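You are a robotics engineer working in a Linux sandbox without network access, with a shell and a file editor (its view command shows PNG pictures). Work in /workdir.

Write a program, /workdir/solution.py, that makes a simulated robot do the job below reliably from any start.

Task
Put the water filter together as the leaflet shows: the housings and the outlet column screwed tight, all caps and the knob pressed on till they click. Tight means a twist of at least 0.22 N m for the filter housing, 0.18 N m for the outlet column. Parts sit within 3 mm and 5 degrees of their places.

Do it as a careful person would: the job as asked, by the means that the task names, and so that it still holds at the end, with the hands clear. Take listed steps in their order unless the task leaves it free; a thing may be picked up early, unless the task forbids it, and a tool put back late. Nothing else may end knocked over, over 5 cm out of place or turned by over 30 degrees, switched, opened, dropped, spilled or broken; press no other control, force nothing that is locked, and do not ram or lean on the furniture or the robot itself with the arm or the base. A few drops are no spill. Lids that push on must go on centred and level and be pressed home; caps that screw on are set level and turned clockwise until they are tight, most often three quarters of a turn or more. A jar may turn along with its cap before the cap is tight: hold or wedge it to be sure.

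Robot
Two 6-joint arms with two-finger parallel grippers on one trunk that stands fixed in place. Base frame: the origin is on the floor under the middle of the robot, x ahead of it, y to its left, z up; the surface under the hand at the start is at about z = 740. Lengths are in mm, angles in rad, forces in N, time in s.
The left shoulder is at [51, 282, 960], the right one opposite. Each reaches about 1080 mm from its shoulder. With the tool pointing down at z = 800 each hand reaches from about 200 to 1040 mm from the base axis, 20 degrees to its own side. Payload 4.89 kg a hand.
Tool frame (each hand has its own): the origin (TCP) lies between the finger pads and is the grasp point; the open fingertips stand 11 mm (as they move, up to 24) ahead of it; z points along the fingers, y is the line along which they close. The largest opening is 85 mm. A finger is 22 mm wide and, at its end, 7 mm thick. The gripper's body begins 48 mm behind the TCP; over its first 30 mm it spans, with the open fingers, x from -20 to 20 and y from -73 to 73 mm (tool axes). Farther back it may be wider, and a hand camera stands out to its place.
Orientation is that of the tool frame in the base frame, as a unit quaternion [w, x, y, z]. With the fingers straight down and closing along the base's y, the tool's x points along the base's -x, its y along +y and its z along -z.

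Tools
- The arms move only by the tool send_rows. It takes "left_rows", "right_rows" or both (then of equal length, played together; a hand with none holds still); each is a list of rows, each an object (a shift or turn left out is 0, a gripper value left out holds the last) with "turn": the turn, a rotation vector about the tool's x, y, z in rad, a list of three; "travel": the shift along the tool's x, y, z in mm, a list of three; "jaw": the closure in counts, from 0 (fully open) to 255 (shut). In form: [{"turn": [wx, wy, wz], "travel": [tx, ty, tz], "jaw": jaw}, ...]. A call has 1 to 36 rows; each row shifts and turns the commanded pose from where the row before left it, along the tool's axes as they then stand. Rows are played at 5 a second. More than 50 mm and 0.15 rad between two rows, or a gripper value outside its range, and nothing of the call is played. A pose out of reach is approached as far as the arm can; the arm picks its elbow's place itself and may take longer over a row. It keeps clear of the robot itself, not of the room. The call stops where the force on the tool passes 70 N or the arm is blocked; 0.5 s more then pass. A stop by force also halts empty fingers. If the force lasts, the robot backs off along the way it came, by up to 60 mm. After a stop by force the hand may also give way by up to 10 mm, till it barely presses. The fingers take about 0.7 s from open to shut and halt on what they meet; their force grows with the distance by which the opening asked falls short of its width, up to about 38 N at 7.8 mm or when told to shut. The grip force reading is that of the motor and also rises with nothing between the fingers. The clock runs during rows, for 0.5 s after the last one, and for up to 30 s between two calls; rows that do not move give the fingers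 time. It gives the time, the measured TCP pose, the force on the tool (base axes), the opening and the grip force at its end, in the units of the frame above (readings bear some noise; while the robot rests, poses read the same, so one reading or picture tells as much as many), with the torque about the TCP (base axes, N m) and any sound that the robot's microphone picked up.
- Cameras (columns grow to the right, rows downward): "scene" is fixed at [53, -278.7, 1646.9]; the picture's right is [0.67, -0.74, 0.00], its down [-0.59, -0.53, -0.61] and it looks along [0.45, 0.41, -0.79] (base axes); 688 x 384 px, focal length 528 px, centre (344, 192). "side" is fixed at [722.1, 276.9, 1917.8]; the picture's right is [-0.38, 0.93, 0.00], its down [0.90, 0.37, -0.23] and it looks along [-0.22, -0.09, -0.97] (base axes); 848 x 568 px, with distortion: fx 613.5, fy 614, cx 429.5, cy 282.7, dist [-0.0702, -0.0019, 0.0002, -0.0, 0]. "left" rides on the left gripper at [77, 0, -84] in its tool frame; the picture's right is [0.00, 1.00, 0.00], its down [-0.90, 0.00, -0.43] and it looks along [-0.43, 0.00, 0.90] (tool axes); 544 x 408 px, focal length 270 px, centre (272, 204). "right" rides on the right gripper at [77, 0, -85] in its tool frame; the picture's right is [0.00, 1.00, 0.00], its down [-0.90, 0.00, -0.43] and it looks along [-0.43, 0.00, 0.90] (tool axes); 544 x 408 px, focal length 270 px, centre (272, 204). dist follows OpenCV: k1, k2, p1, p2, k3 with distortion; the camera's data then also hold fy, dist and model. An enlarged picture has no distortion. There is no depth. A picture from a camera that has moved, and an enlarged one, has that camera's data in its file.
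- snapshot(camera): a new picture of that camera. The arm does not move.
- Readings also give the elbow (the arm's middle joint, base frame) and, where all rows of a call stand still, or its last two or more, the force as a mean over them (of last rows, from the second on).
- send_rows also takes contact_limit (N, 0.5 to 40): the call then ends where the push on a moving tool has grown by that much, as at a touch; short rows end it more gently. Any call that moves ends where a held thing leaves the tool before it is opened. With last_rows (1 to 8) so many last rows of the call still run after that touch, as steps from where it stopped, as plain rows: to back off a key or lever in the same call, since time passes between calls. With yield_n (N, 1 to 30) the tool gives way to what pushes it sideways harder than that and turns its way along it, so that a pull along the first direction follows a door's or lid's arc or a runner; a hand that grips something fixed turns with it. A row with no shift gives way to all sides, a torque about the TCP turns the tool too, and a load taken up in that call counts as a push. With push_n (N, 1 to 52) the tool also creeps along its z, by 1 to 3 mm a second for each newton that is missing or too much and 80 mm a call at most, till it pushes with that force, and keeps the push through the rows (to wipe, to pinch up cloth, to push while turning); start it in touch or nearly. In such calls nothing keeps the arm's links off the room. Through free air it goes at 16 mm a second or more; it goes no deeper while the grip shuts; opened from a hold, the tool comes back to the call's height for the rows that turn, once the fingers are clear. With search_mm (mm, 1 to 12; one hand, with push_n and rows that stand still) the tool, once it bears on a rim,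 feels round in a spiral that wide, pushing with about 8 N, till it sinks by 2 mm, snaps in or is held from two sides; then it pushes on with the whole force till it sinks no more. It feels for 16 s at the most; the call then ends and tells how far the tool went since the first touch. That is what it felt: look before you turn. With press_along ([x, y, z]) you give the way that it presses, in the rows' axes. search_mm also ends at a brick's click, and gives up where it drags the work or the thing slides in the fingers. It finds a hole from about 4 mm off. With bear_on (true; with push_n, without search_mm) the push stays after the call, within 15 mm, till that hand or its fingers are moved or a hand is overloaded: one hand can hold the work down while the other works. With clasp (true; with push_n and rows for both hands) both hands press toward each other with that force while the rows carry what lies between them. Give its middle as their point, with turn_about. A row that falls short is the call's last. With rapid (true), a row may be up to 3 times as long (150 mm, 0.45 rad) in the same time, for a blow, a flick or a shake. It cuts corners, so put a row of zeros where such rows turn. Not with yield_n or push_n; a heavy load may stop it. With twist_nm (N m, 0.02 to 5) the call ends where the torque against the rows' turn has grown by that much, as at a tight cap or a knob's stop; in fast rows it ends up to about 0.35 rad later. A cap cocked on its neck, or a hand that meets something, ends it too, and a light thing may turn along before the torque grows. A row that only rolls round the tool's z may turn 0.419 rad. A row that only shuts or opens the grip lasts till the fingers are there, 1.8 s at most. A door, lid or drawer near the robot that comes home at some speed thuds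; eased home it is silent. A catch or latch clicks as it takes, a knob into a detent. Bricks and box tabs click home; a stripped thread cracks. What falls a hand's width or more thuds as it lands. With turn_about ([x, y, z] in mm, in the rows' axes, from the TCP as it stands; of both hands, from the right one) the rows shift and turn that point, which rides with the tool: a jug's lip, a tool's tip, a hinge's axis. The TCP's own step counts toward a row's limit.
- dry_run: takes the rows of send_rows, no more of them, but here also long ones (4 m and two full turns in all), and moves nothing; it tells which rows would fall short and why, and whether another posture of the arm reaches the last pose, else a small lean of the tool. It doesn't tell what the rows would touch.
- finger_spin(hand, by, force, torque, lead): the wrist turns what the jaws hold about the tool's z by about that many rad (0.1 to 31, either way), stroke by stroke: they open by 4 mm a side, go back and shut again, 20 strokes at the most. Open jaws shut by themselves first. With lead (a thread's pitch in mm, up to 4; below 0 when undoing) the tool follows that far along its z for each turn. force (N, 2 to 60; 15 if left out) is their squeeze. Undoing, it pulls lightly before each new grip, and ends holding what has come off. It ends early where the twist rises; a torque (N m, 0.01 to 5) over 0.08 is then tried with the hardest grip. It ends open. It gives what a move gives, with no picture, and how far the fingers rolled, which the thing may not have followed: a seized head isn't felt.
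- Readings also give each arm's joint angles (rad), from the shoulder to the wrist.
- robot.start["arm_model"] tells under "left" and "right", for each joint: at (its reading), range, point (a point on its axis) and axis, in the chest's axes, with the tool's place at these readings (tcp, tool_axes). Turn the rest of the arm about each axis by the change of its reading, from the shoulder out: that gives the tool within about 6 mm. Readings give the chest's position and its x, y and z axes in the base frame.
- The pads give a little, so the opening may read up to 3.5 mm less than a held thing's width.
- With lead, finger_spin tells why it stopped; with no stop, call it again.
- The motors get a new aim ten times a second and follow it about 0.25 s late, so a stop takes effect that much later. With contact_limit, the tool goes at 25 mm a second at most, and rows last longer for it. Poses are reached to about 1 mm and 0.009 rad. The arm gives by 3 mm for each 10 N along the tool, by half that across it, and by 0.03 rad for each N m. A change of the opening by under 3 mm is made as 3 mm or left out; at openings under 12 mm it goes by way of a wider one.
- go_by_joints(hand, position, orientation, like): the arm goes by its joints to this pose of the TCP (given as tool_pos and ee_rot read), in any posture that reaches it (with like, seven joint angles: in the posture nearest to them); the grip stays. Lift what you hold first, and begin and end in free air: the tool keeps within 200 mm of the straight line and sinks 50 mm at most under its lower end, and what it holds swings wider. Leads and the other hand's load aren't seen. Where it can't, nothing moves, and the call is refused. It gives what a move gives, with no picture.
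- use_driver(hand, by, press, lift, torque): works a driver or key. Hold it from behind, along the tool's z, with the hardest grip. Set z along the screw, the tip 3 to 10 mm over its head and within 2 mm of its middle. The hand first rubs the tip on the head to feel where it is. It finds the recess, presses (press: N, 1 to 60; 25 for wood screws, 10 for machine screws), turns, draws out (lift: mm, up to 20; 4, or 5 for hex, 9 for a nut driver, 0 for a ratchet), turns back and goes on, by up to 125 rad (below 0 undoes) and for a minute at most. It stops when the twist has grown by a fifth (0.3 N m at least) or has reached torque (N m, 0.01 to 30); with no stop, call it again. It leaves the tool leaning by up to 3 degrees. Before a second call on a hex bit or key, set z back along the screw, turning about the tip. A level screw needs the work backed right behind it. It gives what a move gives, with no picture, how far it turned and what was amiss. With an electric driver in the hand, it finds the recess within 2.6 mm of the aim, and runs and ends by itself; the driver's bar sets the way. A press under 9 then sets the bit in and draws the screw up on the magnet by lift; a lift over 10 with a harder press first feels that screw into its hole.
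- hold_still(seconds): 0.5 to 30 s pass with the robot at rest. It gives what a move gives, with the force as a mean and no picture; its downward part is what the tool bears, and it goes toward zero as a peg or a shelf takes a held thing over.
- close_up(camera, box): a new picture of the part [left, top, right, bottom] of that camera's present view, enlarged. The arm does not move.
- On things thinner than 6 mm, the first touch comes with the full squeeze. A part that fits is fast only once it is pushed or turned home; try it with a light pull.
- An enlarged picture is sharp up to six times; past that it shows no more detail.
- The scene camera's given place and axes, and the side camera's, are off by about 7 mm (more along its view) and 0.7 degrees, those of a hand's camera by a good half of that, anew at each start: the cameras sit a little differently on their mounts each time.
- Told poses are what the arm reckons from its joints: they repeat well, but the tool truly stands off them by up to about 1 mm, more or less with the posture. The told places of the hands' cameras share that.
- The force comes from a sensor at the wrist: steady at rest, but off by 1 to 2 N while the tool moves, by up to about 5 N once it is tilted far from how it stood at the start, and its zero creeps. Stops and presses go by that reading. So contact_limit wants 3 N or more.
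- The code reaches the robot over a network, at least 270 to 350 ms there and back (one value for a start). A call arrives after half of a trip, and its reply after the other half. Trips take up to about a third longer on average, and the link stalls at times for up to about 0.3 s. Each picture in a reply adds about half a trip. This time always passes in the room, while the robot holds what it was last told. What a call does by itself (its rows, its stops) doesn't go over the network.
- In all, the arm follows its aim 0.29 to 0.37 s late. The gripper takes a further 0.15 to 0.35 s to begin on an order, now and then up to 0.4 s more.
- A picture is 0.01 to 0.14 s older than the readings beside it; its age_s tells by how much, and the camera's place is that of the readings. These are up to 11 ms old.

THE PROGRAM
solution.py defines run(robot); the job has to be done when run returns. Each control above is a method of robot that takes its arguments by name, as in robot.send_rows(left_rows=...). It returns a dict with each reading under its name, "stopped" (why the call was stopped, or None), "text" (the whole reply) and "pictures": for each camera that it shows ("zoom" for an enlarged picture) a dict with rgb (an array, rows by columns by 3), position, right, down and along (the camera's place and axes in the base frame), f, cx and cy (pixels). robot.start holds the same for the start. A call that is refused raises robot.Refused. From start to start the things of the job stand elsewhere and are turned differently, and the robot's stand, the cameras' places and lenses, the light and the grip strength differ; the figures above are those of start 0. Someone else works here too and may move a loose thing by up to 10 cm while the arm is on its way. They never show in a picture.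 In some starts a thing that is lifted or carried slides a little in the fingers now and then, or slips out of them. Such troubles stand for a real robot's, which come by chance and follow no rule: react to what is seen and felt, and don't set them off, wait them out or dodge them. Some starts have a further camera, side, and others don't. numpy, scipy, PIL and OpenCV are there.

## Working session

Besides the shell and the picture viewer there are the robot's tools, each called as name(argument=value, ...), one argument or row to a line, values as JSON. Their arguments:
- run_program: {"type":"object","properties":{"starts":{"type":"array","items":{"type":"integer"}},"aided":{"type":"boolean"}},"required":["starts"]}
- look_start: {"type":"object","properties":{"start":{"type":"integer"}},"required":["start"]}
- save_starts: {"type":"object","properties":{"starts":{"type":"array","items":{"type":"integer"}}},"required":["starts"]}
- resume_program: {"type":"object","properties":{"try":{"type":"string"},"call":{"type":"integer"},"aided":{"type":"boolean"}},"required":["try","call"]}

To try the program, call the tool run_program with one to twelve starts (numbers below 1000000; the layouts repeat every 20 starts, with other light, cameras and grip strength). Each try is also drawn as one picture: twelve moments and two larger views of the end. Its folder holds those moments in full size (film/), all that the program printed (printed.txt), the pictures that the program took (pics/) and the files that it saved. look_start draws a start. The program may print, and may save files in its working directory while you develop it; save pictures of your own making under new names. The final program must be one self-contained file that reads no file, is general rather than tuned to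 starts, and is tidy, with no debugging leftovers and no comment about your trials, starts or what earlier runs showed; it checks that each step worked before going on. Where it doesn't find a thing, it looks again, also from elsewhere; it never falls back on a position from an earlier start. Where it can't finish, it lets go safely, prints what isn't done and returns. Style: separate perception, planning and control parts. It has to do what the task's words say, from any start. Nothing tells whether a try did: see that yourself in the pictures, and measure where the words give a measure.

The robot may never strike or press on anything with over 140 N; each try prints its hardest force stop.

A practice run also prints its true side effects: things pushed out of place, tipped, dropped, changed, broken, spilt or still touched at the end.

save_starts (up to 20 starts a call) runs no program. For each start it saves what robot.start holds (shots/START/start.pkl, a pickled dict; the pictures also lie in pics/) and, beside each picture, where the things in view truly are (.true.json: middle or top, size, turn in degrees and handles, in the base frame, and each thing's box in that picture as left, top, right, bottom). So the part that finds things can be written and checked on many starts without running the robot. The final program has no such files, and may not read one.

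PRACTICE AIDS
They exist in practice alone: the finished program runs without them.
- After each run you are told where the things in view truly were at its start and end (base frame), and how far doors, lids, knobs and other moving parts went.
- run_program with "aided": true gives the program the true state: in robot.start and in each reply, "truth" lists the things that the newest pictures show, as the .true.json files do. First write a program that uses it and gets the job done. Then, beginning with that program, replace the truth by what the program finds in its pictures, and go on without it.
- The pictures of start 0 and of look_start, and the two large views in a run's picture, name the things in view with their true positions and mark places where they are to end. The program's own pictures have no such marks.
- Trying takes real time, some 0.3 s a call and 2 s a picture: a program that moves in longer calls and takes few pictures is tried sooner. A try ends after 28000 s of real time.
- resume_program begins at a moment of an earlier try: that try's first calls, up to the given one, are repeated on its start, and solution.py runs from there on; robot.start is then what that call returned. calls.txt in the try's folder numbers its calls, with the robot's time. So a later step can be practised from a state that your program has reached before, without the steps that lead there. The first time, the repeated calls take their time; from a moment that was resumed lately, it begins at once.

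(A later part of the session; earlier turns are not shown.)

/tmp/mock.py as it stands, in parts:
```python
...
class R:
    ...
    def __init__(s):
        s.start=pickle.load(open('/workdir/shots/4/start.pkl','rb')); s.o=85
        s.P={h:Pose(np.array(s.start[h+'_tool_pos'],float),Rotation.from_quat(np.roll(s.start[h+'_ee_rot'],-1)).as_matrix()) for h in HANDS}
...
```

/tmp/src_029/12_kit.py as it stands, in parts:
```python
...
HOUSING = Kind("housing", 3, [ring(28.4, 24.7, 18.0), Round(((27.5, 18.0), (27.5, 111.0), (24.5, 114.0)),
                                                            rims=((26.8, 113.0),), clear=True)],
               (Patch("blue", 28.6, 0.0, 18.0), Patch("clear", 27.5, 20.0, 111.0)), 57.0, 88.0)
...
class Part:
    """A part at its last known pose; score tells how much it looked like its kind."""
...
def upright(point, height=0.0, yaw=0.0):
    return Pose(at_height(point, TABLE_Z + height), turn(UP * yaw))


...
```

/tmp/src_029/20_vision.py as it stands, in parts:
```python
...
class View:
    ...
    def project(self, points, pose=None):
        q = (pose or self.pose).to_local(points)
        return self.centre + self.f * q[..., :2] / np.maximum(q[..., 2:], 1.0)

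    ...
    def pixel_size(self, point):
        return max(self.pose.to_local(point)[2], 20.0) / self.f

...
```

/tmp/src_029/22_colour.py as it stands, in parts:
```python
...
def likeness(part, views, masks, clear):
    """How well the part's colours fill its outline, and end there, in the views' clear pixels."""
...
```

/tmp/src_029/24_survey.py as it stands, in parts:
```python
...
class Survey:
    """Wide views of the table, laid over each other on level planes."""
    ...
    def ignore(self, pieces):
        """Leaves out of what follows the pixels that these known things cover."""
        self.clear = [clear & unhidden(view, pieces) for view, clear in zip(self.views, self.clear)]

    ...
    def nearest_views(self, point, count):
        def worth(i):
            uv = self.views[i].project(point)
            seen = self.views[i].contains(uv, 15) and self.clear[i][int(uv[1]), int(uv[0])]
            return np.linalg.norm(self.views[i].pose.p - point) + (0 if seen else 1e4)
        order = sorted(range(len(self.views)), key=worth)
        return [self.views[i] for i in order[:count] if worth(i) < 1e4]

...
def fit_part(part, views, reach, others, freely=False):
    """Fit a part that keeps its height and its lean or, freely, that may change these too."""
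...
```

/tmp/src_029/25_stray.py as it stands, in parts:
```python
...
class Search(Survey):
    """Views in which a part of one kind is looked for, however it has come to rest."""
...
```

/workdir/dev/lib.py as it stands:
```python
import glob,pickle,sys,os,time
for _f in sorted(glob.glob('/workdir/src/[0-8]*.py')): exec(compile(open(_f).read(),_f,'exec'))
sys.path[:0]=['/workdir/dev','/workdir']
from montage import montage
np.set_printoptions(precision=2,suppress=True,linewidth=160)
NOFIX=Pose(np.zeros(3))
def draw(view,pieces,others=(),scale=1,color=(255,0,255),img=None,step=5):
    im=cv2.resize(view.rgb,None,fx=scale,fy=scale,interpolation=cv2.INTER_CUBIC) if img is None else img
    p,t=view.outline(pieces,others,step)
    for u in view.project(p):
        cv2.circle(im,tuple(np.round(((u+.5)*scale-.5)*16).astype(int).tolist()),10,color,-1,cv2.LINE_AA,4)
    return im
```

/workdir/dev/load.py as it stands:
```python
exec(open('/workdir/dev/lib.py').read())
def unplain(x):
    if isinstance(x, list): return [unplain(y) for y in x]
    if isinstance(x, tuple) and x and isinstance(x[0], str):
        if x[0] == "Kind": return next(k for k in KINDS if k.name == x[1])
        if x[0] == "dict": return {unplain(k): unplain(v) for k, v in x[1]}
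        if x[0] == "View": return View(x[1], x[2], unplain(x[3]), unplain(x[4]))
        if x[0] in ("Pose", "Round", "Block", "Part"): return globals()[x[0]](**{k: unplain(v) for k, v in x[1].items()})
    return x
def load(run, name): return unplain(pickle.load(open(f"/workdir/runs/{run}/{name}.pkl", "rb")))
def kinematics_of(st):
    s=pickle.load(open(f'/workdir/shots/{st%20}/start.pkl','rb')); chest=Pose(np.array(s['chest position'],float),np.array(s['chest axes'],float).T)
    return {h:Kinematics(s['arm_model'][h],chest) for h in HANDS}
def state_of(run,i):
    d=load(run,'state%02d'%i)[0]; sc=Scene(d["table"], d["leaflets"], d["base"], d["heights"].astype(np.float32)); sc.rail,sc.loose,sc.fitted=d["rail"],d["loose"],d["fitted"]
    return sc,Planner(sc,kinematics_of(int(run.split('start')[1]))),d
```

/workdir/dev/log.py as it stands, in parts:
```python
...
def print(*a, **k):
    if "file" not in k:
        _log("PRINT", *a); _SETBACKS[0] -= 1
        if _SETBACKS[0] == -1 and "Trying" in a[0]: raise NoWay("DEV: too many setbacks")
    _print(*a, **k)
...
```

```bash
cd /workdir && cat src/25_stray.py src/22_colour.py && python3 dev/montage.py 3 520 n runs/029_start34/v065* runs/029_start34/v066* runs/029_start34/v067* runs/029_start37/v079* runs/029_start37/v080* runs/029_start37/v081*
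```

```text
# --------------------------------------------------------------------------------------
# Perception: a part that has fallen or been moved
# --------------------------------------------------------------------------------------

POSE_COUNT = 6144


def cylinder_outlines(view, feet, axes, radius, length):
    """For many poses of a cylinder, points round its outline in the view and the outward directions there."""
    sight = unit(feet + axes * length / 2 - view.pose.p)
    side = unit(np.cross(axes, sight) + 1e-9)
    ahead, rim = np.cross(sight, side), np.cross(axes, side)
    rim *= np.sign(dot(rim, ahead))[:, None]
    stretches = np.linspace(0, length, 2 + int(length / 14))
    arcs = np.linspace(0, math.pi, 3 + int(radius / 5))[1:-1]
    angles = np.r_[0 * stretches, 0 * stretches + math.pi, arcs, -arcs][:, None]
    heights = np.r_[stretches, stretches, 0 * arcs + length, 0 * arcs][:, None]
    across = np.cos(angles) * side[:, None]
    points = feet[:, None] + heights * axes[:, None] + radius * (across + np.sin(angles) * rim[:, None])
    return points, across + np.sin(angles) * ahead[:, None]


def resemblance(kind, feet, rotations, view, masks, blur):
    """How well a view's colours and edges, blurred by so many mm, bear out each of many poses of a part."""
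    axes, pixel, colours, edges = rotations[:, :, 2], view.pixel_size(feet.mean(0)), [], []
    for patch in kind.patches:
        mask = cv2.GaussianBlur(masks[patch.colour], (0, 0), blur / pixel)
        core = feet[:, None] + patch.core @ rotations.transpose(0, 2, 1)
        points, outward = cylinder_outlines(view, feet + axes * patch.low, axes, patch.radius, patch.high - patch.low)
        uv = view.project(points)
        normals = unit(view.project(points + outward) - uv)
        inside, around = (sample(mask, where, cv2.BORDER_CONSTANT).mean(1)
                          for where in (view.project(core), uv + normals * (2 + blur) / pixel))
        colours.append(inside - 0.5 * patch.stands_out * around)
        strength = view.edge_strength(uv, normals, max(FINE_BLUR, round(0.7 * blur / pixel, 1)))
        edges.append(strength / (strength + 8))
    return jointly(colours) * (0.15 + np.concatenate(edges, 1).mean(1))


class Search(Survey):
    """Views in which a part of one kind is looked for, however it has come to rest."""

    def __init__(self, views, tone, kind, scene):
        super().__init__(views, tone)
        self.kind, self.known, self.floors = kind, scene.things(), scene.floors()
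        self.ignore(scene.lookalikes(kind))

    def spots(self, expected):
        """The points at which the views agree on a blob of the mark's colour and size."""
        patch = self.kind.patches[0]
        size = math.hypot(patch.radius, (patch.high - patch.low) / 2)
        heights = np.arange(4.0, BOSS_TOP + patch.high + 80 * bool(self.kind.socket), 7.0)
        planes = (self.layers(patch.colour, height) for height in heights)
        scores = np.stack([contrast(np.float32(values.sum(0) / (seen.sum(0) + 1)), annulus(0, size),
                                    annulus(size + 4, size + 14)) for values, seen in planes], -1)
        return [GRID[i] + UP * heights[scores[i].argmax()] for i in peaks(scores.max(-1) * expected, size + 20, 0.02, 8)]

    def rough_poses(self, spot, views):
        """Distinct poses with the mark near the spot: many are varied at random, and the worse half dropped in turn."""
        kind, random = self.kind, np.random.default_rng(0)
        masks = [{patch.colour: np.float32(self.masks[i][patch.colour] * self.clear[i]) for patch in kind.patches}
                 for i in map(self.views.index, views)]
        spine = np.concatenate([piece.at.to_world(np.outer(piece.span, UP)) for piece in kind.model])
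        rotations = Rotation.from_quat(random.normal(size=(POSE_COUNT // 4, 4))).as_matrix()
        marks = np.tile(spot, (len(rotations), 1))
        for blur in (4.0, 4.0, 3.0, 2.0, 1.5, 1.0, 1.0):
            count = POSE_COUNT // len(marks)
            stride = blur * random.uniform(size=(POSE_COUNT, 1)) * (np.arange(POSE_COUNT) % count > 0)[:, None]
            marks = np.repeat(marks, count, 0) + 2.0 * stride * random.normal(size=(POSE_COUNT, 3))
            rotations = turn(0.04 * stride * random.normal(size=(POSE_COUNT, 3))) @ np.repeat(rotations, count, 0)
            feet = marks - rotations @ kind.mark
            sunk = -distance_to(self.floors, feet[:, None] + spine @ rotations.transpose(0, 2, 1), 1.0).min(1)
            scores = sum(resemblance(kind, feet, rotations, *seen, blur) for seen in zip(views, masks)) * ramp(sunk, 6, 0)
            best = np.arange(0, POSE_COUNT, count) + scores.reshape(-1, count).argmax(1)
            best = best[np.argsort(-scores[best])[:len(best) // 2]]
            marks, rotations = marks[best], rotations[best]
        poses, told_by = [], [0, 2] if kind is SPOUT else [2]
        for mark, rotation in zip(marks, rotations):
            if all((np.abs((rotation * pose.R).sum(0))[told_by] < 0.97).any() for pose in poses):
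                poses.append(Pose(mark - rotation @ kind.mark, rotation))
        return poses[:3] + [Pose(marks[0] - kind.mark)] * bool(kind.socket)

    def judged(self, pose, views):
        """The part that the views show near a pose; one that nothing known bears counts for less."""
        fit = fit_part(Part(self.kind, pose), views, 2.5, self.known, freely=True)
        part = Part(self.kind, fit.pose)
        borne = distance_to(self.floors + self.known, skin(part.pieces), 20.0).min() < 12
        looks = likeness(part, self.views, self.masks, self.clear)
        return replace(part, score=math.sqrt(looks) * fit.support * (1.0 if borne else 0.5))

    def best_at(self, spot, poses=()):
        """The likeliest part with its mark near the spot, or at one of the given poses."""
        views = self.nearest_views(spot, 4)
        parts = [self.judged(pose, views) for pose in (self.rough_poses(spot, views) + list(poses) if views else ())]
        return max(parts, key=lambda part: part.score, default=Part(self.kind, Pose(spot - self.kind.mark), 0.0))

    def made_out(self, guess):
        """The part that close views show near a guess. A cap looks much alike from all sides, so each is tried."""
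        best = self.best_at(guess.mark, [guess.pose])
        if self.kind.socket:
            levels = (0.0, best.middle[2] - TABLE_Z - self.kind.radius)
            poses = [resting(self.kind, best.middle, math.pi / 2, yaw, level) for yaw in YAWS for level in levels]
            best = max([self.judged(pose, self.views) for pose in poses] + [best], key=lambda part: part.score)
        return max(best, self.judged(best.pose, self.views), key=lambda part: part.score)

    def guesses(self, expected):
        """The parts that the views may show, the likeliest first."""
        parts = [self.best_at(spot) for spot in self.spots(expected)]
        parts += [self.judged(part.pose, self.nearest_views(part.middle, 4) or self.views)
                  for part in self.find(self.kind, expected, self.known)[:2]]
        return apart([replace(part, score=part.score * value_at(expected, part.middle)) for part in parts])


def at_rest(part):
    """The part with an end up that may be its top, and lying or standing level where it nearly does."""
    kind, pose = part.kind, part.pose
    if len(kind.patches) == 1 and kind is not SPOUT and pose.axis[2] < 0:
        pose = part.upended.pose
    lean, yaw = pose.lean, yaw_of(pose.axis)
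    nearest = math.pi / 2 * round(2 * lean / math.pi)
    if abs(lean - nearest) > min(0.14, 3.0 / max(kind.height, 2 * kind.radius)) or kind is SPOUT and nearest:
        return replace(part, pose=pose)
    level = part.middle[2] - Part(kind, resting(kind, part.middle, nearest)).middle[2]
    level = next((floor for floor in (0.0, kind.rest, DECK, BOSS_TOP) if abs(level - floor) < 3.0), level)
    return replace(part, pose=resting(kind, part.middle, nearest, yaw_of(pose.R[:, 0]) if kind is SPOUT else yaw, level))


# --------------------------------------------------------------------------------------
# Perception: colours, and telling a part by its looks
# --------------------------------------------------------------------------------------

def ramp(value, zero, one):
    return np.clip((value - zero) / (one - zero), 0, 1)


def tones(rgb):
    """Greenness, warmth and lightness of each pixel, on a log scale."""
    log = np.log(cv2.GaussianBlur(rgb.astype(np.float32), (0, 0), 0.8) + 8)
    return log[..., 1] - (log[..., 0] + log[..., 2]) / 2, log[..., 0] - log[..., 2], log.mean(2)


def table_tone(views):
    """Greenness and warmth of the table top as one camera shows it."""
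    green, warm, light = (np.concatenate([t[::3, ::3].ravel() for t in group])
                          for group in zip(*(tones(view.rgb) for view in views)))
    chosen = (light > np.percentile(light, 45)) & (green > np.percentile(green, 70))
    return np.median(green[chosen]), np.median(warm[chosen])


def colour_masks(view, tone):
    """For each named colour how well each pixel matches it, judged against the table's tone."""
    green, warm, light = tones(view.rgb)
    green, warm = green - tone[0], warm - tone[1]
    table = ramp(np.hypot(green / 0.03, warm / 0.12), 1.9, 0.9)
    bare = light[table > 0.9]
    light = light - (np.median(bare) if bare.size > 5000 else np.percentile(light, 70))
    grey = ramp(green, -0.025, -0.055) * ramp(green, -0.2, -0.14) * ramp(np.abs(warm), 0.3, 0.2)
    shaded = ramp(np.hypot((green - 0.035) / 0.03, (warm - 0.12) / 0.12), 1.9, 0.9) * ramp(light, -0.3, -0.5)
    table = np.maximum(table * ramp(light, -1.2, -0.9), shaded * ramp(light, -1.4, -1.1))
    masks = {
        "table": table,
        "blue": ramp(warm, -0.4, -0.65),
        "bluish": ramp(warm, -0.15, -0.3) * ramp(green, -0.03, -0.07),
        "clear": ramp(warm, -0.08, -0.18) * ramp(green, -0.1, -0.07) * ramp(warm, -0.65, -0.4),
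        "green": ramp(green, 0.12, 0.25) * ramp(np.abs(warm), 0.6, 0.4),
        "yellow": ramp(warm, 0.4, 0.8) * ramp(green, -0.02, 0.1),
        "red": ramp(warm, 0.3, 0.6) * ramp(green, -0.15, -0.25),
        "black": grey * ramp(light, -0.45, -1.05),
        "white": grey * ramp(light, -0.65, -0.3) * ramp(warm, -0.09, -0.04),
        "chrome": ramp(np.hypot(green / 0.03, warm / 0.07), 0.8, 1.7) * ramp(light, -1.4, -1.1)
        * ramp(np.abs(warm - 0.1), 0.3, 0.2) * ramp(green, 0.02, 0.0),
    }
    masks["mirror"] = np.maximum(masks["chrome"], ramp(np.hypot(green / 0.08, warm / 0.25), 1.5, 1.0))
    return {name: mask.astype(np.float16) for name, mask in masks.items()}


def silhouette(view, pieces):
    """1 for the pixels that the pieces cover."""
    total = np.zeros(view.rgb.shape[:2], np.uint8)

    def filled(points):
        mask = np.zeros_like(total)
        points = points[view.pose.to_local(points)[:, 2] > 8]
        if len(points):
            cv2.fillConvexPoly(mask, cv2.convexHull((8 * view.project(points)).round().astype(np.int32)), 1, shift=3)
        return mask

    for piece in pieces:
        mask = filled(piece.at.to_world(piece.corners))
        if isinstance(piece, Round) and piece.bore:
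            foot, top = (filled(piece.at.to_world(circle(piece.bore, h, 24))) for h in piece.span)
            mask &= 1 - (foot & top)
        total |= mask
    return total


def widened(mask, pixels):
    return cv2.distanceTransform(1 - mask, cv2.DIST_L2, 3) <= pixels


def unhidden(view, pieces):
    return ~widened(silhouette(view, pieces), 3 * view.f / LENS_F)


def jointly(scores):
    return np.prod(np.maximum(scores, 0), axis=0) ** (1 / len(scores))


def likeness(part, views, masks, clear):
    """How well the part's colours fill its outline, and end there, in the views' clear pixels."""
    sums = np.zeros((len(part.kind.patches), 4))
    for view, colours, usable in zip(views, masks, clear):
        pixel = view.pixel_size(part.middle)
        whole = silhouette(view, part.pieces)
        beyond = usable & ~widened(whole, 1.0 + 1.5 / pixel)
        for row, patch in zip(sums, part.kind.patches):
            piece = Round(((patch.radius, patch.low), (patch.radius, patch.high)), patch.bore, at=part.pose)
            area = whole if len(sums) == 1 else silhouette(view, [piece])
            inside, around = (area > 0) & usable, widened(area, 7.0 / pixel) & beyond
            colour = np.float32(colours[patch.colour])
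            row += np.array([colour[inside].sum(), inside.sum(), colour[around].sum(), around.sum()]) * pixel ** 2
    stands_out = np.array([patch.stands_out for patch in part.kind.patches])
    return float(jointly(sums[:, 0] / (sums[:, 1] + 10) - stands_out * sums[:, 2] / (sums[:, 3] + 10)))
```

View /workdir/pics/m.png

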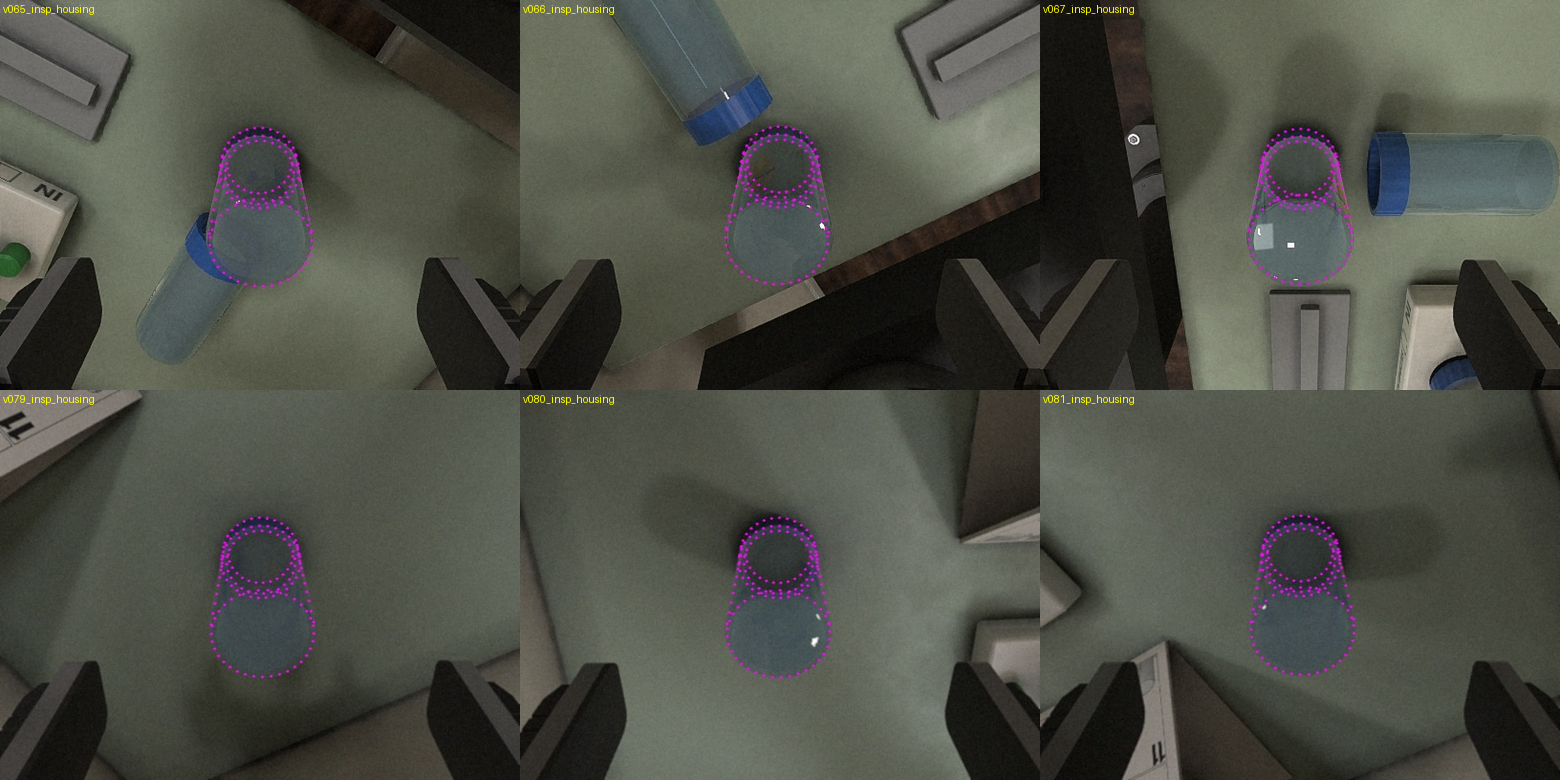

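```bash
cd /workdir && cat src/24_survey.py; ls runs/029_start34/*.pkl runs/029_start37/*.pkl | grep -E "insp|search" | tr '\n' ' '; ls dev
```

```text
# --------------------------------------------------------------------------------------
# Perception: what stands where on the table
# --------------------------------------------------------------------------------------

CELL = 2.5
GRID_X, GRID_Y = np.arange(120.0, 1080.0, CELL), np.arange(-620.0, 950.0, CELL)
GRID = np.stack([*np.meshgrid(GRID_X, GRID_Y, indexing="ij"), np.full((len(GRID_X), len(GRID_Y)), TABLE_Z)], -1)
LEAFLET_LEAN, LEAFLET_LENGTH = 0.52, 330.0
TALLEST_THING = 160.0


def stencil(size, yaw, inside):
    """A kernel over the grid that averages the cells for which inside(along, across) holds."""
    line = CELL * np.arange(-math.ceil(size / CELL), math.ceil(size / CELL) + 1)
    x, y = np.meshgrid(line, line, indexing="ij")
    kernel = inside(x * math.cos(yaw) + y * math.sin(yaw), y * math.cos(yaw) - x * math.sin(yaw))
    return kernel.astype(np.float32) / max(kernel.sum(), 1)


def annulus(inner, outer):
    return stencil(outer, 0, lambda a, b: (np.hypot(a, b) >= inner) & (np.hypot(a, b) <= outer))


def bar(yaw, start, end, half_width, hollow=0.0):
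    size = math.hypot(max(abs(start), abs(end)), half_width)
    return stencil(size, yaw, lambda a, b: (a >= start) & (a <= end) & (abs(b) <= half_width) & (abs(b) >= hollow))


def border(yaw, half_length, half_width, gap, breadth):
    def inside(a, b):
        out = np.maximum(np.abs(a) - half_length, np.abs(b) - half_width)
        return (out >= gap) & (out <= gap + breadth)
    return stencil(math.hypot(half_length, half_width) + 1.5 * max(gap + breadth, 0), yaw, inside)


def contrast(plane, inside, outside):
    """For each cell the plane's mean under one kernel less that under another."""
    size = max(len(inside), len(outside))
    inside, outside = (np.pad(kernel, (size - len(kernel)) // 2) for kernel in (inside, outside))
    return cv2.filter2D(plane, -1, inside - outside, borderType=cv2.BORDER_CONSTANT)


def best_over(yaws, score):
    scores = np.stack([score(yaw) for yaw in yaws])
    return scores.max(0), np.asarray(yaws)[scores.argmax(0)]


def peaks(score, spacing, least, count):
    """Grid indices of the highest maxima that lie apart from each other."""
    score, found = score.astype(np.float32), []
    while len(found) < count and score.max() > least:
        row, column = np.unravel_index(score.argmax(), score.shape)
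        found.append((row, column))
        cv2.circle(score, (int(column), int(row)), round(spacing / CELL), -1.0, -1)
    return found


def front_edge(cells, depth):
    """The frame of the straight near edge of a region of the grid, and the points on that edge."""
    columns = np.flatnonzero(cells.any(0))
    points = GRID[cells[:, columns].argmax(0), columns]
    points = points[np.abs(points[:, 0] - np.percentile(points[:, 0], 35)) < depth]
    slope, offset = least_squares(lambda c: points[:, 0] - c[0] * points[:, 1] - c[1],
                                  (0.0, np.median(points[:, 0])), loss="cauchy", f_scale=2.0).x
    frame = upright((offset, 0.0), 0.0, -math.atan(slope))
    return frame, frame.to_local(points)


def value_at(cells, point):
    return ndimage.map_coordinates(cells, (point - GRID[0, 0])[:2, None] / CELL, order=0)[0]


def within(table, inset):
    return (np.abs(table.at.to_local(GRID)[..., :2]) < table.half[:2] - inset).all(-1)


class Relief:
    """Whatever stands on the table up to the given heights over the grid, as a solid."""
    STEP = 2 * CELL

    def __init__(self, heights):
        self.heights = heights
        coarse = ndimage.maximum_filter(heights, 2)[::2, ::2]
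        levels = np.arange(self.STEP / 2, TALLEST_THING + 70, self.STEP)
        self.field = np.float32(ndimage.distance_transform_edt(coarse[..., None] < levels, self.STEP) - self.STEP / 2)
        self.at = Pose(GRID[0, 0] + UP * self.STEP / 2)
        self.sphere = np.zeros(3), 1e5

    def distance(self, q):
        above = np.maximum(q[:, 2] - self.STEP * (self.field.shape[2] - 1), 0)
        return above + ndimage.map_coordinates(self.field, q.T / self.STEP, order=1, mode="nearest")


class Survey:
    """Wide views of the table, laid over each other on level planes."""

    def __init__(self, views, tone):
        self.views = views
        self.masks = [colour_masks(view, tone[view.hand]) for view in views]
        self.clear = [unhidden(view, view.hand_pieces) for view in views]

    def ignore(self, pieces):
        """Leaves out of what follows the pixels that these known things cover."""
        self.clear = [clear & unhidden(view, pieces) for view, clear in zip(self.views, self.clear)]

    def layers(self, colour, height):
        """Each view's mask on the plane at that height, and where the view sees that plane."""
        layers = []
        for view, masks, clear in zip(self.views, self.masks, self.clear):
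            lens = np.array([[view.f, 0, view.centre[0]], [0, view.f, view.centre[1]], [0, 0, 1]])
            to_pixels = lens @ np.c_[CELL * view.pose.R.T[:, [1, 0]], view.pose.to_local(GRID[0, 0] + UP * height)]
            layers.append([cv2.warpPerspective(image, to_pixels, GRID.shape[1::-1],
                                               flags=cv2.INTER_LINEAR | cv2.WARP_INVERSE_MAP)
                           for image in np.float32([masks[colour], clear])])
        values, seen = np.moveaxis(layers, 1, 0)
        return values * (seen > 0.9), seen > 0.9

    def plane(self, colour, *heights):
        sums = np.sum([[layer.sum(0) for layer in self.layers(colour, height)] for height in heights], 0)
        return (sums[0] / (sums[1] + 0.15 * len(heights))).astype(np.float32)

    def empty(self, height):
        """The cells at that height through which a view sees bare table, and the cells seen at all."""
        values, seen = self.layers("table", height)
        return cv2.GaussianBlur(values.max(0), (0, 0), 0.8) > 0.6, seen.any(0)

    def table_top(self):
        """A block for the table as far as it has been seen."""
        labels, count = ndimage.label(ndimage.binary_opening(self.empty(0.0)[0], np.ones((5, 5))))
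        sizes = np.bincount(labels.ravel())[1:]
        cells = np.isin(labels, 1 + np.flatnonzero(sizes >= 0.05 * sizes.max()))
        frame, _ = front_edge(cells, 40.0)
        (_, right, _), (far, left, _) = np.percentile(frame.to_local(GRID[cells]), (0, 99.99), axis=0)
        return placed([block((0, far), (right, left), (-60, 0))], frame)[0]

    def leaflets(self, table):
        """The leaning sheets at the back of the table."""
        bare, seen = self.empty(0.0)
        back = within(table, 0) & (table.at.to_local(GRID)[..., 0] > table.half[0] - 300)
        covered = back & seen & ~ndimage.binary_opening(bare, np.ones((3, 3)))
        labels, count = ndimage.label(ndimage.binary_opening(covered, np.ones((20, 60))))
        sheets = []
        for label in range(1, count + 1):
            frame, edge = front_edge(labels == label, 20.0)
            sheet = block((-CELL, 170), (edge[:, 1].min() - CELL, edge[:, 1].max() + CELL), (0, LEAFLET_LENGTH))
            sheets += placed([sheet], Pose(frame.p, frame.R @ turn((0, LEAFLET_LEAN, 0))))
        return sheets

    def heights(self, table, known=()):
        """How high things can reach on each cell, leaving out the known solids."""
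        bare, seen = self.empty(0.0)
        covered = seen & ~bare & within(table, 8) & (distance_to(known, GRID + UP * 10) > 9)
        covered = ndimage.binary_opening(covered, np.ones((4, 4)))
        heights = np.zeros(covered.shape, np.float32)
        for height in np.arange(10.0, TALLEST_THING + 1, 10.0):
            heights[covered] = height
            covered &= ~self.empty(height)[0]
        tall = ndimage.maximum_filter(heights * (heights > 45), 7)
        return np.maximum(heights, tall)

    def nearest_views(self, point, count):
        def worth(i):
            uv = self.views[i].project(point)
            seen = self.views[i].contains(uv, 15) and self.clear[i][int(uv[1]), int(uv[0])]
            return np.linalg.norm(self.views[i].pose.p - point) + (0 if seen else 1e4)
        order = sorted(range(len(self.views)), key=worth)
        return [self.views[i] for i in order[:count] if worth(i) < 1e4]

    def base(self, allowed, model):
        """The fit of the base, told from other white things by the model of what stands on it."""
        white = self.plane("white", DECK)
        score, yaws = best_over(np.arange(0, math.pi, math.pi / 48), lambda yaw: contrast(
            white, border(yaw, 180, 50, -22, 18), border(yaw, 180, 50, 6, 16)))
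        fits = [fit_solid(views, model, [upright(GRID[i], 0, yaws[i] + flip)], (10, 10, 0, 0, 0, 0.05), 10)
                for i in peaks(score * allowed, 60, 0.2, 2) for flip in (0, math.pi)
                if (views := self.nearest_views(GRID[i] + UP * DECK, 3))]
        return max(fits, key=lambda fit: fit.support, default=None)

    def standing_score(self, kind, level):
        if kind is SPOUT:
            hub, arm = self.plane("chrome", level + 20), self.plane("chrome", level + 27)
            score, yaws = best_over(np.arange(0, 2 * math.pi, math.pi / 36), lambda yaw: contrast(
                arm, bar(yaw, 30, 85, 4), bar(yaw, 30, 85, 14)))
            return contrast(hub, annulus(7, 15), annulus(21, 30)) + score, yaws
        scores = []
        for patch in kind.patches:
            count = math.ceil((patch.high - patch.low) / 25)
            plane = self.plane(patch.colour, *(level + np.linspace(patch.low, patch.high, 2 * count + 1)[1::2]))
            inside = annulus(patch.bore, max(patch.radius - 1, patch.bore + 3))
            scores.append(contrast(plane, inside, annulus(patch.radius + 4, patch.radius + 12) * patch.stands_out))
            if kind is SEAL:
                scores = [2 * np.minimum(scores[0], contrast(plane, inside, annulus(14, 21)))]
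        return jointly(scores), np.zeros(GRID.shape[:2])

    def lying_score(self, kind):
        planes = [self.plane(patch.colour, kind.radius) for patch in kind.patches]

        def score(yaw):
            scores = []
            for plane, patch in zip(planes, kind.patches):
                start, end = patch.low - kind.height / 2, patch.high - kind.height / 2
                around = bar(yaw, start - 8, end + 8, patch.radius + 10) * patch.stands_out
                scores.append(contrast(plane, bar(yaw, start, end, patch.radius), around))
            return 2 * jointly(scores)
        return best_over(np.arange(0, 2 * math.pi, math.pi / 18), score)

    def room_round(self, radius):
        """For each cell the share of its surroundings that may be bare table or lie before the table."""
        bare, seen = self.empty(0.0)
        before = np.cumsum(ndimage.maximum_filter1d(bare, 41, axis=1), 0) == 0
        return cv2.filter2D((bare | ~seen | before).astype(np.float32), -1, annulus(radius + 4, radius + 20))

    def candidates(self, kind, expected):
        """Places that look like a part of this kind as it comes in the kit: the housings lie, the others stand."""
        lying = kind is HOUSING
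        score, yaws = self.lying_score(kind) if lying else self.standing_score(kind, kind.rest)
        if not lying and not kind.rest:
            score = score * ramp(self.room_round(kind.radius), 0.3, 0.6)
        for i in peaks(score * expected, kind.radius + 14, 0.12, 16 if lying else kind.count + 3):
            for slide in (0.0, -9.0, 9.0) if lying else (0.0,):
                pose = resting(kind, GRID[i] + slide * heading(yaws[i]), lying * math.pi / 2, yaws[i], kind.rest)
                yield Part(kind, pose, expected[i])

    def find(self, kind, expected, known):
        """The parts of this kind that the views show apart from the known solids, the likeliest first.

        expected tells for each cell how well such a part may be there.
        """
        found = []
        for part in self.candidates(kind, expected * (distance_to(known, GRID + UP * (DECK + 5), 5.0) > 3)):
            if views := self.nearest_views(part.middle, 3):
                fit = fit_part(part, views, 6.0, known)
                looks = likeness(Part(kind, fit.pose), self.views, self.masks, self.clear)
                found.append(Part(kind, fit.pose, part.score * looks * math.sqrt(fit.support)))
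        return apart(found)

    def kit(self, table, base, leaflets):
        """All parts of the kit that are seen, and the heights of what else covers the table."""
        known, parts = placed([SLAB] + BASE_MODEL, base) + leaflets, []
        expected = within(table, 0) * ramp(np.linalg.norm(GRID - base.p, axis=2), 850, 600)
        self.ignore(known)
        for kind in KINDS:
            found = self.find(kind, expected, known)[:kind.count]
            pieces = [piece for part in found for piece in part.pieces]
            self.ignore(pieces)
            parts, known = parts + found, known + pieces
        return parts, self.heights(table, known)


def apart(parts):
    """The parts by their scores, without those that stand in a likelier one's place."""
    chosen = []
    for part in sorted(parts, key=lambda part: -part.score):
        if all(flat_distance(part.middle, other.middle) > 1.6 * part.kind.radius
               and flat_distance(part.mark, other.mark) > 0.7 * part.kind.radius for other in chosen):
            chosen.append(part)
    return chosen


def fit_part(part, views, reach, others, freely=False):
    """Fit a part that keeps its height and its lean or, freely, that may change these too."""
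    turns = part.kind is SPOUT or abs(part.pose.axis[2]) < 0.9
    yaws = (0.0, -0.12, 0.12) if turns and part.kind is not SPOUT and not freely else (0.0,)
    sigma = (3, 3, 3, 0.12, 0.12, 0.12) if freely else (reach, reach, 0.3, 0, 0, 0.15 * turns)
    centred = Pose(part.pose.p - part.middle, part.pose.R)
    guesses = [Pose(part.middle, turn(UP * yaw)) for yaw in yaws]
    fit = fit_solid(views, placed(part.kind.model, centred), guesses, sigma, reach, others)
    return replace(fit, pose=fit.pose @ centred)
runs/029_start34/insp371.pkl runs/029_start34/insp459.pkl runs/029_start34/insp527.pkl runs/029_start34/insp550.pkl runs/029_start34/insp580.pkl runs/029_start34/insp592.pkl runs/029_start34/insp616.pkl runs/029_start34/search365.pkl runs/029_start34/search398.pkl runs/029_start34/search415.pkl runs/029_start34/search435.pkl runs/029_start34/search452.pkl runs/029_start34/search478.pkl runs/029_start34/search495.pkl runs/029_start34/search521.pkl runs/029_start34/search544.pkl runs/029_start34/search556.pkl runs/029_start34/search573.pkl runs/029_start34/search586.pkl runs/029_start34/search609.pkl runs/029_start37/insp105.pkl runs/029_start37/insp454.pkl runs/029_start37/insp478.pkl runs/029_start37/insp521.pkl runs/029_start37/insp545.pkl runs/029_start37/insp64.pkl runs/029_start37/search448.pkl runs/029_start37/search471.pkl runs/029_start37/search491.pkl runs/029_start37/search508.pkl runs/029_start37/search515.pkl runs/029_start37/search538.pkl runs/029_start37/search57.pkl runs/029_start37/search99.pkl c1.py
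cal.pkl
cal0.py
cal1.py
d1.py
d2.py
drop.py
e1.py
e10.py
e11.py
e2.py
e3.py
e4.py
e5.py
e6.py
e7.py
e8.py
e9.py
ed.py
exp_arm.py
f0.py
f1.py
f2.py
g0.py
g1.py
h1.py
h2.py
h3.py
h4.py
k1.py
k2.py
k3.py
lib.py
load.py
log.py
m1.py
m2.py
margins.py
meas.py
mini.py
montage.py
o1.py
o2.py
odd.py
p1.py
p2.py
p3.py
p4.py
p5.py
p6.py
q1.py
res.py
resume.py
s1.py
s2.py
s5.py
seal_stat.py
searches.pkl
sp.py
sp2.py
stat.py
state.py
stray.py
sup.py
sv.py
sv_report.py
top.py
v0.py
xb.sh
```

```bash
cd /workdir && cat dev/stray.py | head -70; cat > /tmp/h.py <<'EOF'
exec(open('/workdir/dev/load.py').read())
def search_of(run,name):
    views,kind,known,looks,floors,*rest=load(run,name); tone=load(run,'state00')[0]['tone']
    S=Search.__new__(Search); Survey.__init__(S,views,tone); S.kind,S.known,S.floors=kind,known,floors; S.ignore(looks); return S,rest
ims=[]
for run,name,at in (('029_start34','insp459',(294,395)),('029_start37','insp521',(559,511)),('029_start37','search491',(559,511)),('029_start34','search398',(294,395))):
    S,rest=search_of(run,name); part=Part(HOUSING,upright(np.array([*at,0.])))
    views=S.nearest_views(part.middle,4); print(run,name,len(views))
    fit=fit_part(part,views,2.5,S.known,freely=True); print('  sup',fit.support, 'looks',likeness(part,S.views,S.masks,S.clear))
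    for v,m,c in list(zip(S.views,S.masks,S.clear))[:3]:
        u=v.project(part.middle); h=int(90/v.pixel_size(part.middle))
        crop=lambda im: cv2.resize(cv2.getRectSubPix(im,(2*h,2*h),tuple(map(float,u))),(250,250))
        ims.append(np.vstack([crop(v.rgb),crop(np.uint8(255*np.stack([1-c*1.0,m['clear'],m['blue']],-1)))]))
cv2.imwrite('/workdir/pics/m.png',np.vstack([np.hstack(ims[:6]),np.hstack(ims[6:12])])[...,::-1])
EOF
python3 /tmp/h.py
```

```text
def cylinder_outlines(view, feet, axes, radius, length):
    """For many poses of a cylinder, points round its outline in the view and the outward directions there."""
    sight = unit(feet + axes * length / 2 - view.pose.p)
    side = unit(np.cross(axes, sight) + 1e-9)
    ahead = np.cross(sight, side)
    rim = np.cross(axes, side) * np.sign(dot(np.cross(axes, side), ahead))[:, None]
    stretches = np.linspace(0, length, 2 + int(length / 14))
    arcs = np.linspace(0, math.pi, 3 + int(radius / 5))[1:-1]
    angles = np.r_[0 * stretches, 0 * stretches + math.pi, arcs, -arcs][None, :, None]
    heights = np.r_[stretches, stretches, 0 * arcs + length, 0 * arcs][None, :, None]
    across = np.cos(angles) * side[:, None]
    points = feet[:, None] + heights * axes[:, None] + radius * (across + np.sin(angles) * rim[:, None])
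    return points, across + np.sin(angles) * ahead[:, None]


def resemblance(kind, feet, rotations, view, masks, blur):
    """How well a view's colours and edges bear out each of many poses of a part."""
    axes, pixel, colours, edges = rotations[:, :, 2], view.pixel_size(feet.mean(0)), [], []
    for patch in kind.patches:
        mask = cv2.GaussianBlur(masks[patch.colour], (0, 0), blur / pixel)
        radius, inset = (patch.radius + patch.bore) / 2 if patch.bore else patch.radius / 2, min(2.5, (patch.high - patch.low) / 2)
        local = np.concatenate([circle(radius, height, 4 + int(radius / 2)) for height in
                                np.linspace(patch.low + inset, patch.high - inset, 1 + int((patch.high - patch.low) / 14))])
        inside = sample(mask, view.project(feet[:, None] + local @ rotations.transpose(0, 2, 1)), cv2.BORDER_CONSTANT)
        points, outward = cylinder_outlines(view, feet + axes * patch.low, axes, patch.radius, patch.high - patch.low)
        uv = view.project(points)
        normals = unit(view.project(points + outward) - uv)
        around = sample(mask, uv + normals * (2 + blur) / pixel, cv2.BORDER_CONSTANT)
        strength = view.edge_strength(uv, normals, max(FINE_BLUR, round(0.7 * blur / pixel, 1)))
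        colours.append(inside.mean(1) - 0.5 * patch.stands_out * around.mean(1))
        edges.append(strength / (strength + 8))
    return jointly(colours) * (0.15 + np.concatenate(edges, 1).mean(1))


def spots(s, kind, expected, count=5):
    patch = kind.patches[0]
    size = math.hypot(patch.radius, (patch.high - patch.low) / 2) if not kind.is_ring else patch.radius
    heights = np.arange(4.0, BOSS_TOP + patch.high + 10, 7.0)
    def plane(h):
        values, seen = s.layers(patch.colour, h)
        return np.float32(values.sum(0) / (seen.sum(0) + 1.0))
    scores = np.stack([contrast(plane(h), annulus(0, size), annulus(size + 4, size + 14)) for h in heights])
    best = scores.max(0) * expected
    return [(GRID[i] + UP * heights[scores[:, i[0], i[1]].argmax()], best[i], expected[i]) for i in peaks(best, size + 20, 0.02, count)]


def matches(s, kind, spot, solids):
    rng, patch = np.random.default_rng(0), kind.patches[0]
    anchor = UP * (patch.low + patch.high) / 2
    core = np.concatenate([piece.at.to_world(UP * np.linspace(*piece.span, 3)[:, None]) for piece in kind.model])
    chosen = [s.views.index(view) for view in s.nearest_views(spot, 4)]
    masks = [{p.colour: np.float32(s.masks[i][p.colour] * s.clear[i]) for p in kind.patches} for i in chosen]
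    if not chosen: return []
    rotations = Rotation.random(1536, random_state=0).as_matrix()
    places = np.tile(spot, (len(rotations), 1))
    for blur in (4.0, 4.0, 3.0, 2.0, 1.5, 1.0, 1.0):
        count = 6144 // len(places)
        size = rng.uniform(0, 1, (len(places), count, 1)) * (np.arange(count) > 0)[:, None]
        tried = (places[:, None] + 2.0 * blur * size * rng.normal(size=(len(places), count, 3))).reshape(-1, 3)
        turns = 0.04 * blur * size * rng.normal(size=(len(places), count, 3))
        turned = turn(turns.reshape(-1, 3)) @ np.repeat(rotations, count, 0)
        feet = tried - turned @ anchor
        scores = sum(resemblance(kind, feet, turned, s.views[i], m, blur) for i, m in zip(chosen, masks)) / len(chosen)
        sunk = -distance_to(solids, feet[:, None] + core @ turned.transpose(0, 2, 1), 1.0).min(1)
        scores = (scores * ramp(sunk, 6, 0)).reshape(len(places), count)
        best = np.argsort(-scores.max(1))[:len(places) // 2]
        index = best * count + scores.argmax(1)[best]
        places, rotations, values = tried[index], turned[index], scores.max(1)[best]
    parts = []
    for place, rotation, value in zip(places, rotations, values):
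029_start34 insp459 3
  sup 0.5179329084365815 looks 0.10974698246731555
029_start37 insp521 3
  sup 0.4829212580093375 looks 0.14905435439816964
029_start37 search491 3
  sup 0.5120939670604734 looks 0.19001999121259885
029_start34 search398 3
  sup 0.5888693203968576 looks 0.009701516954880742
```

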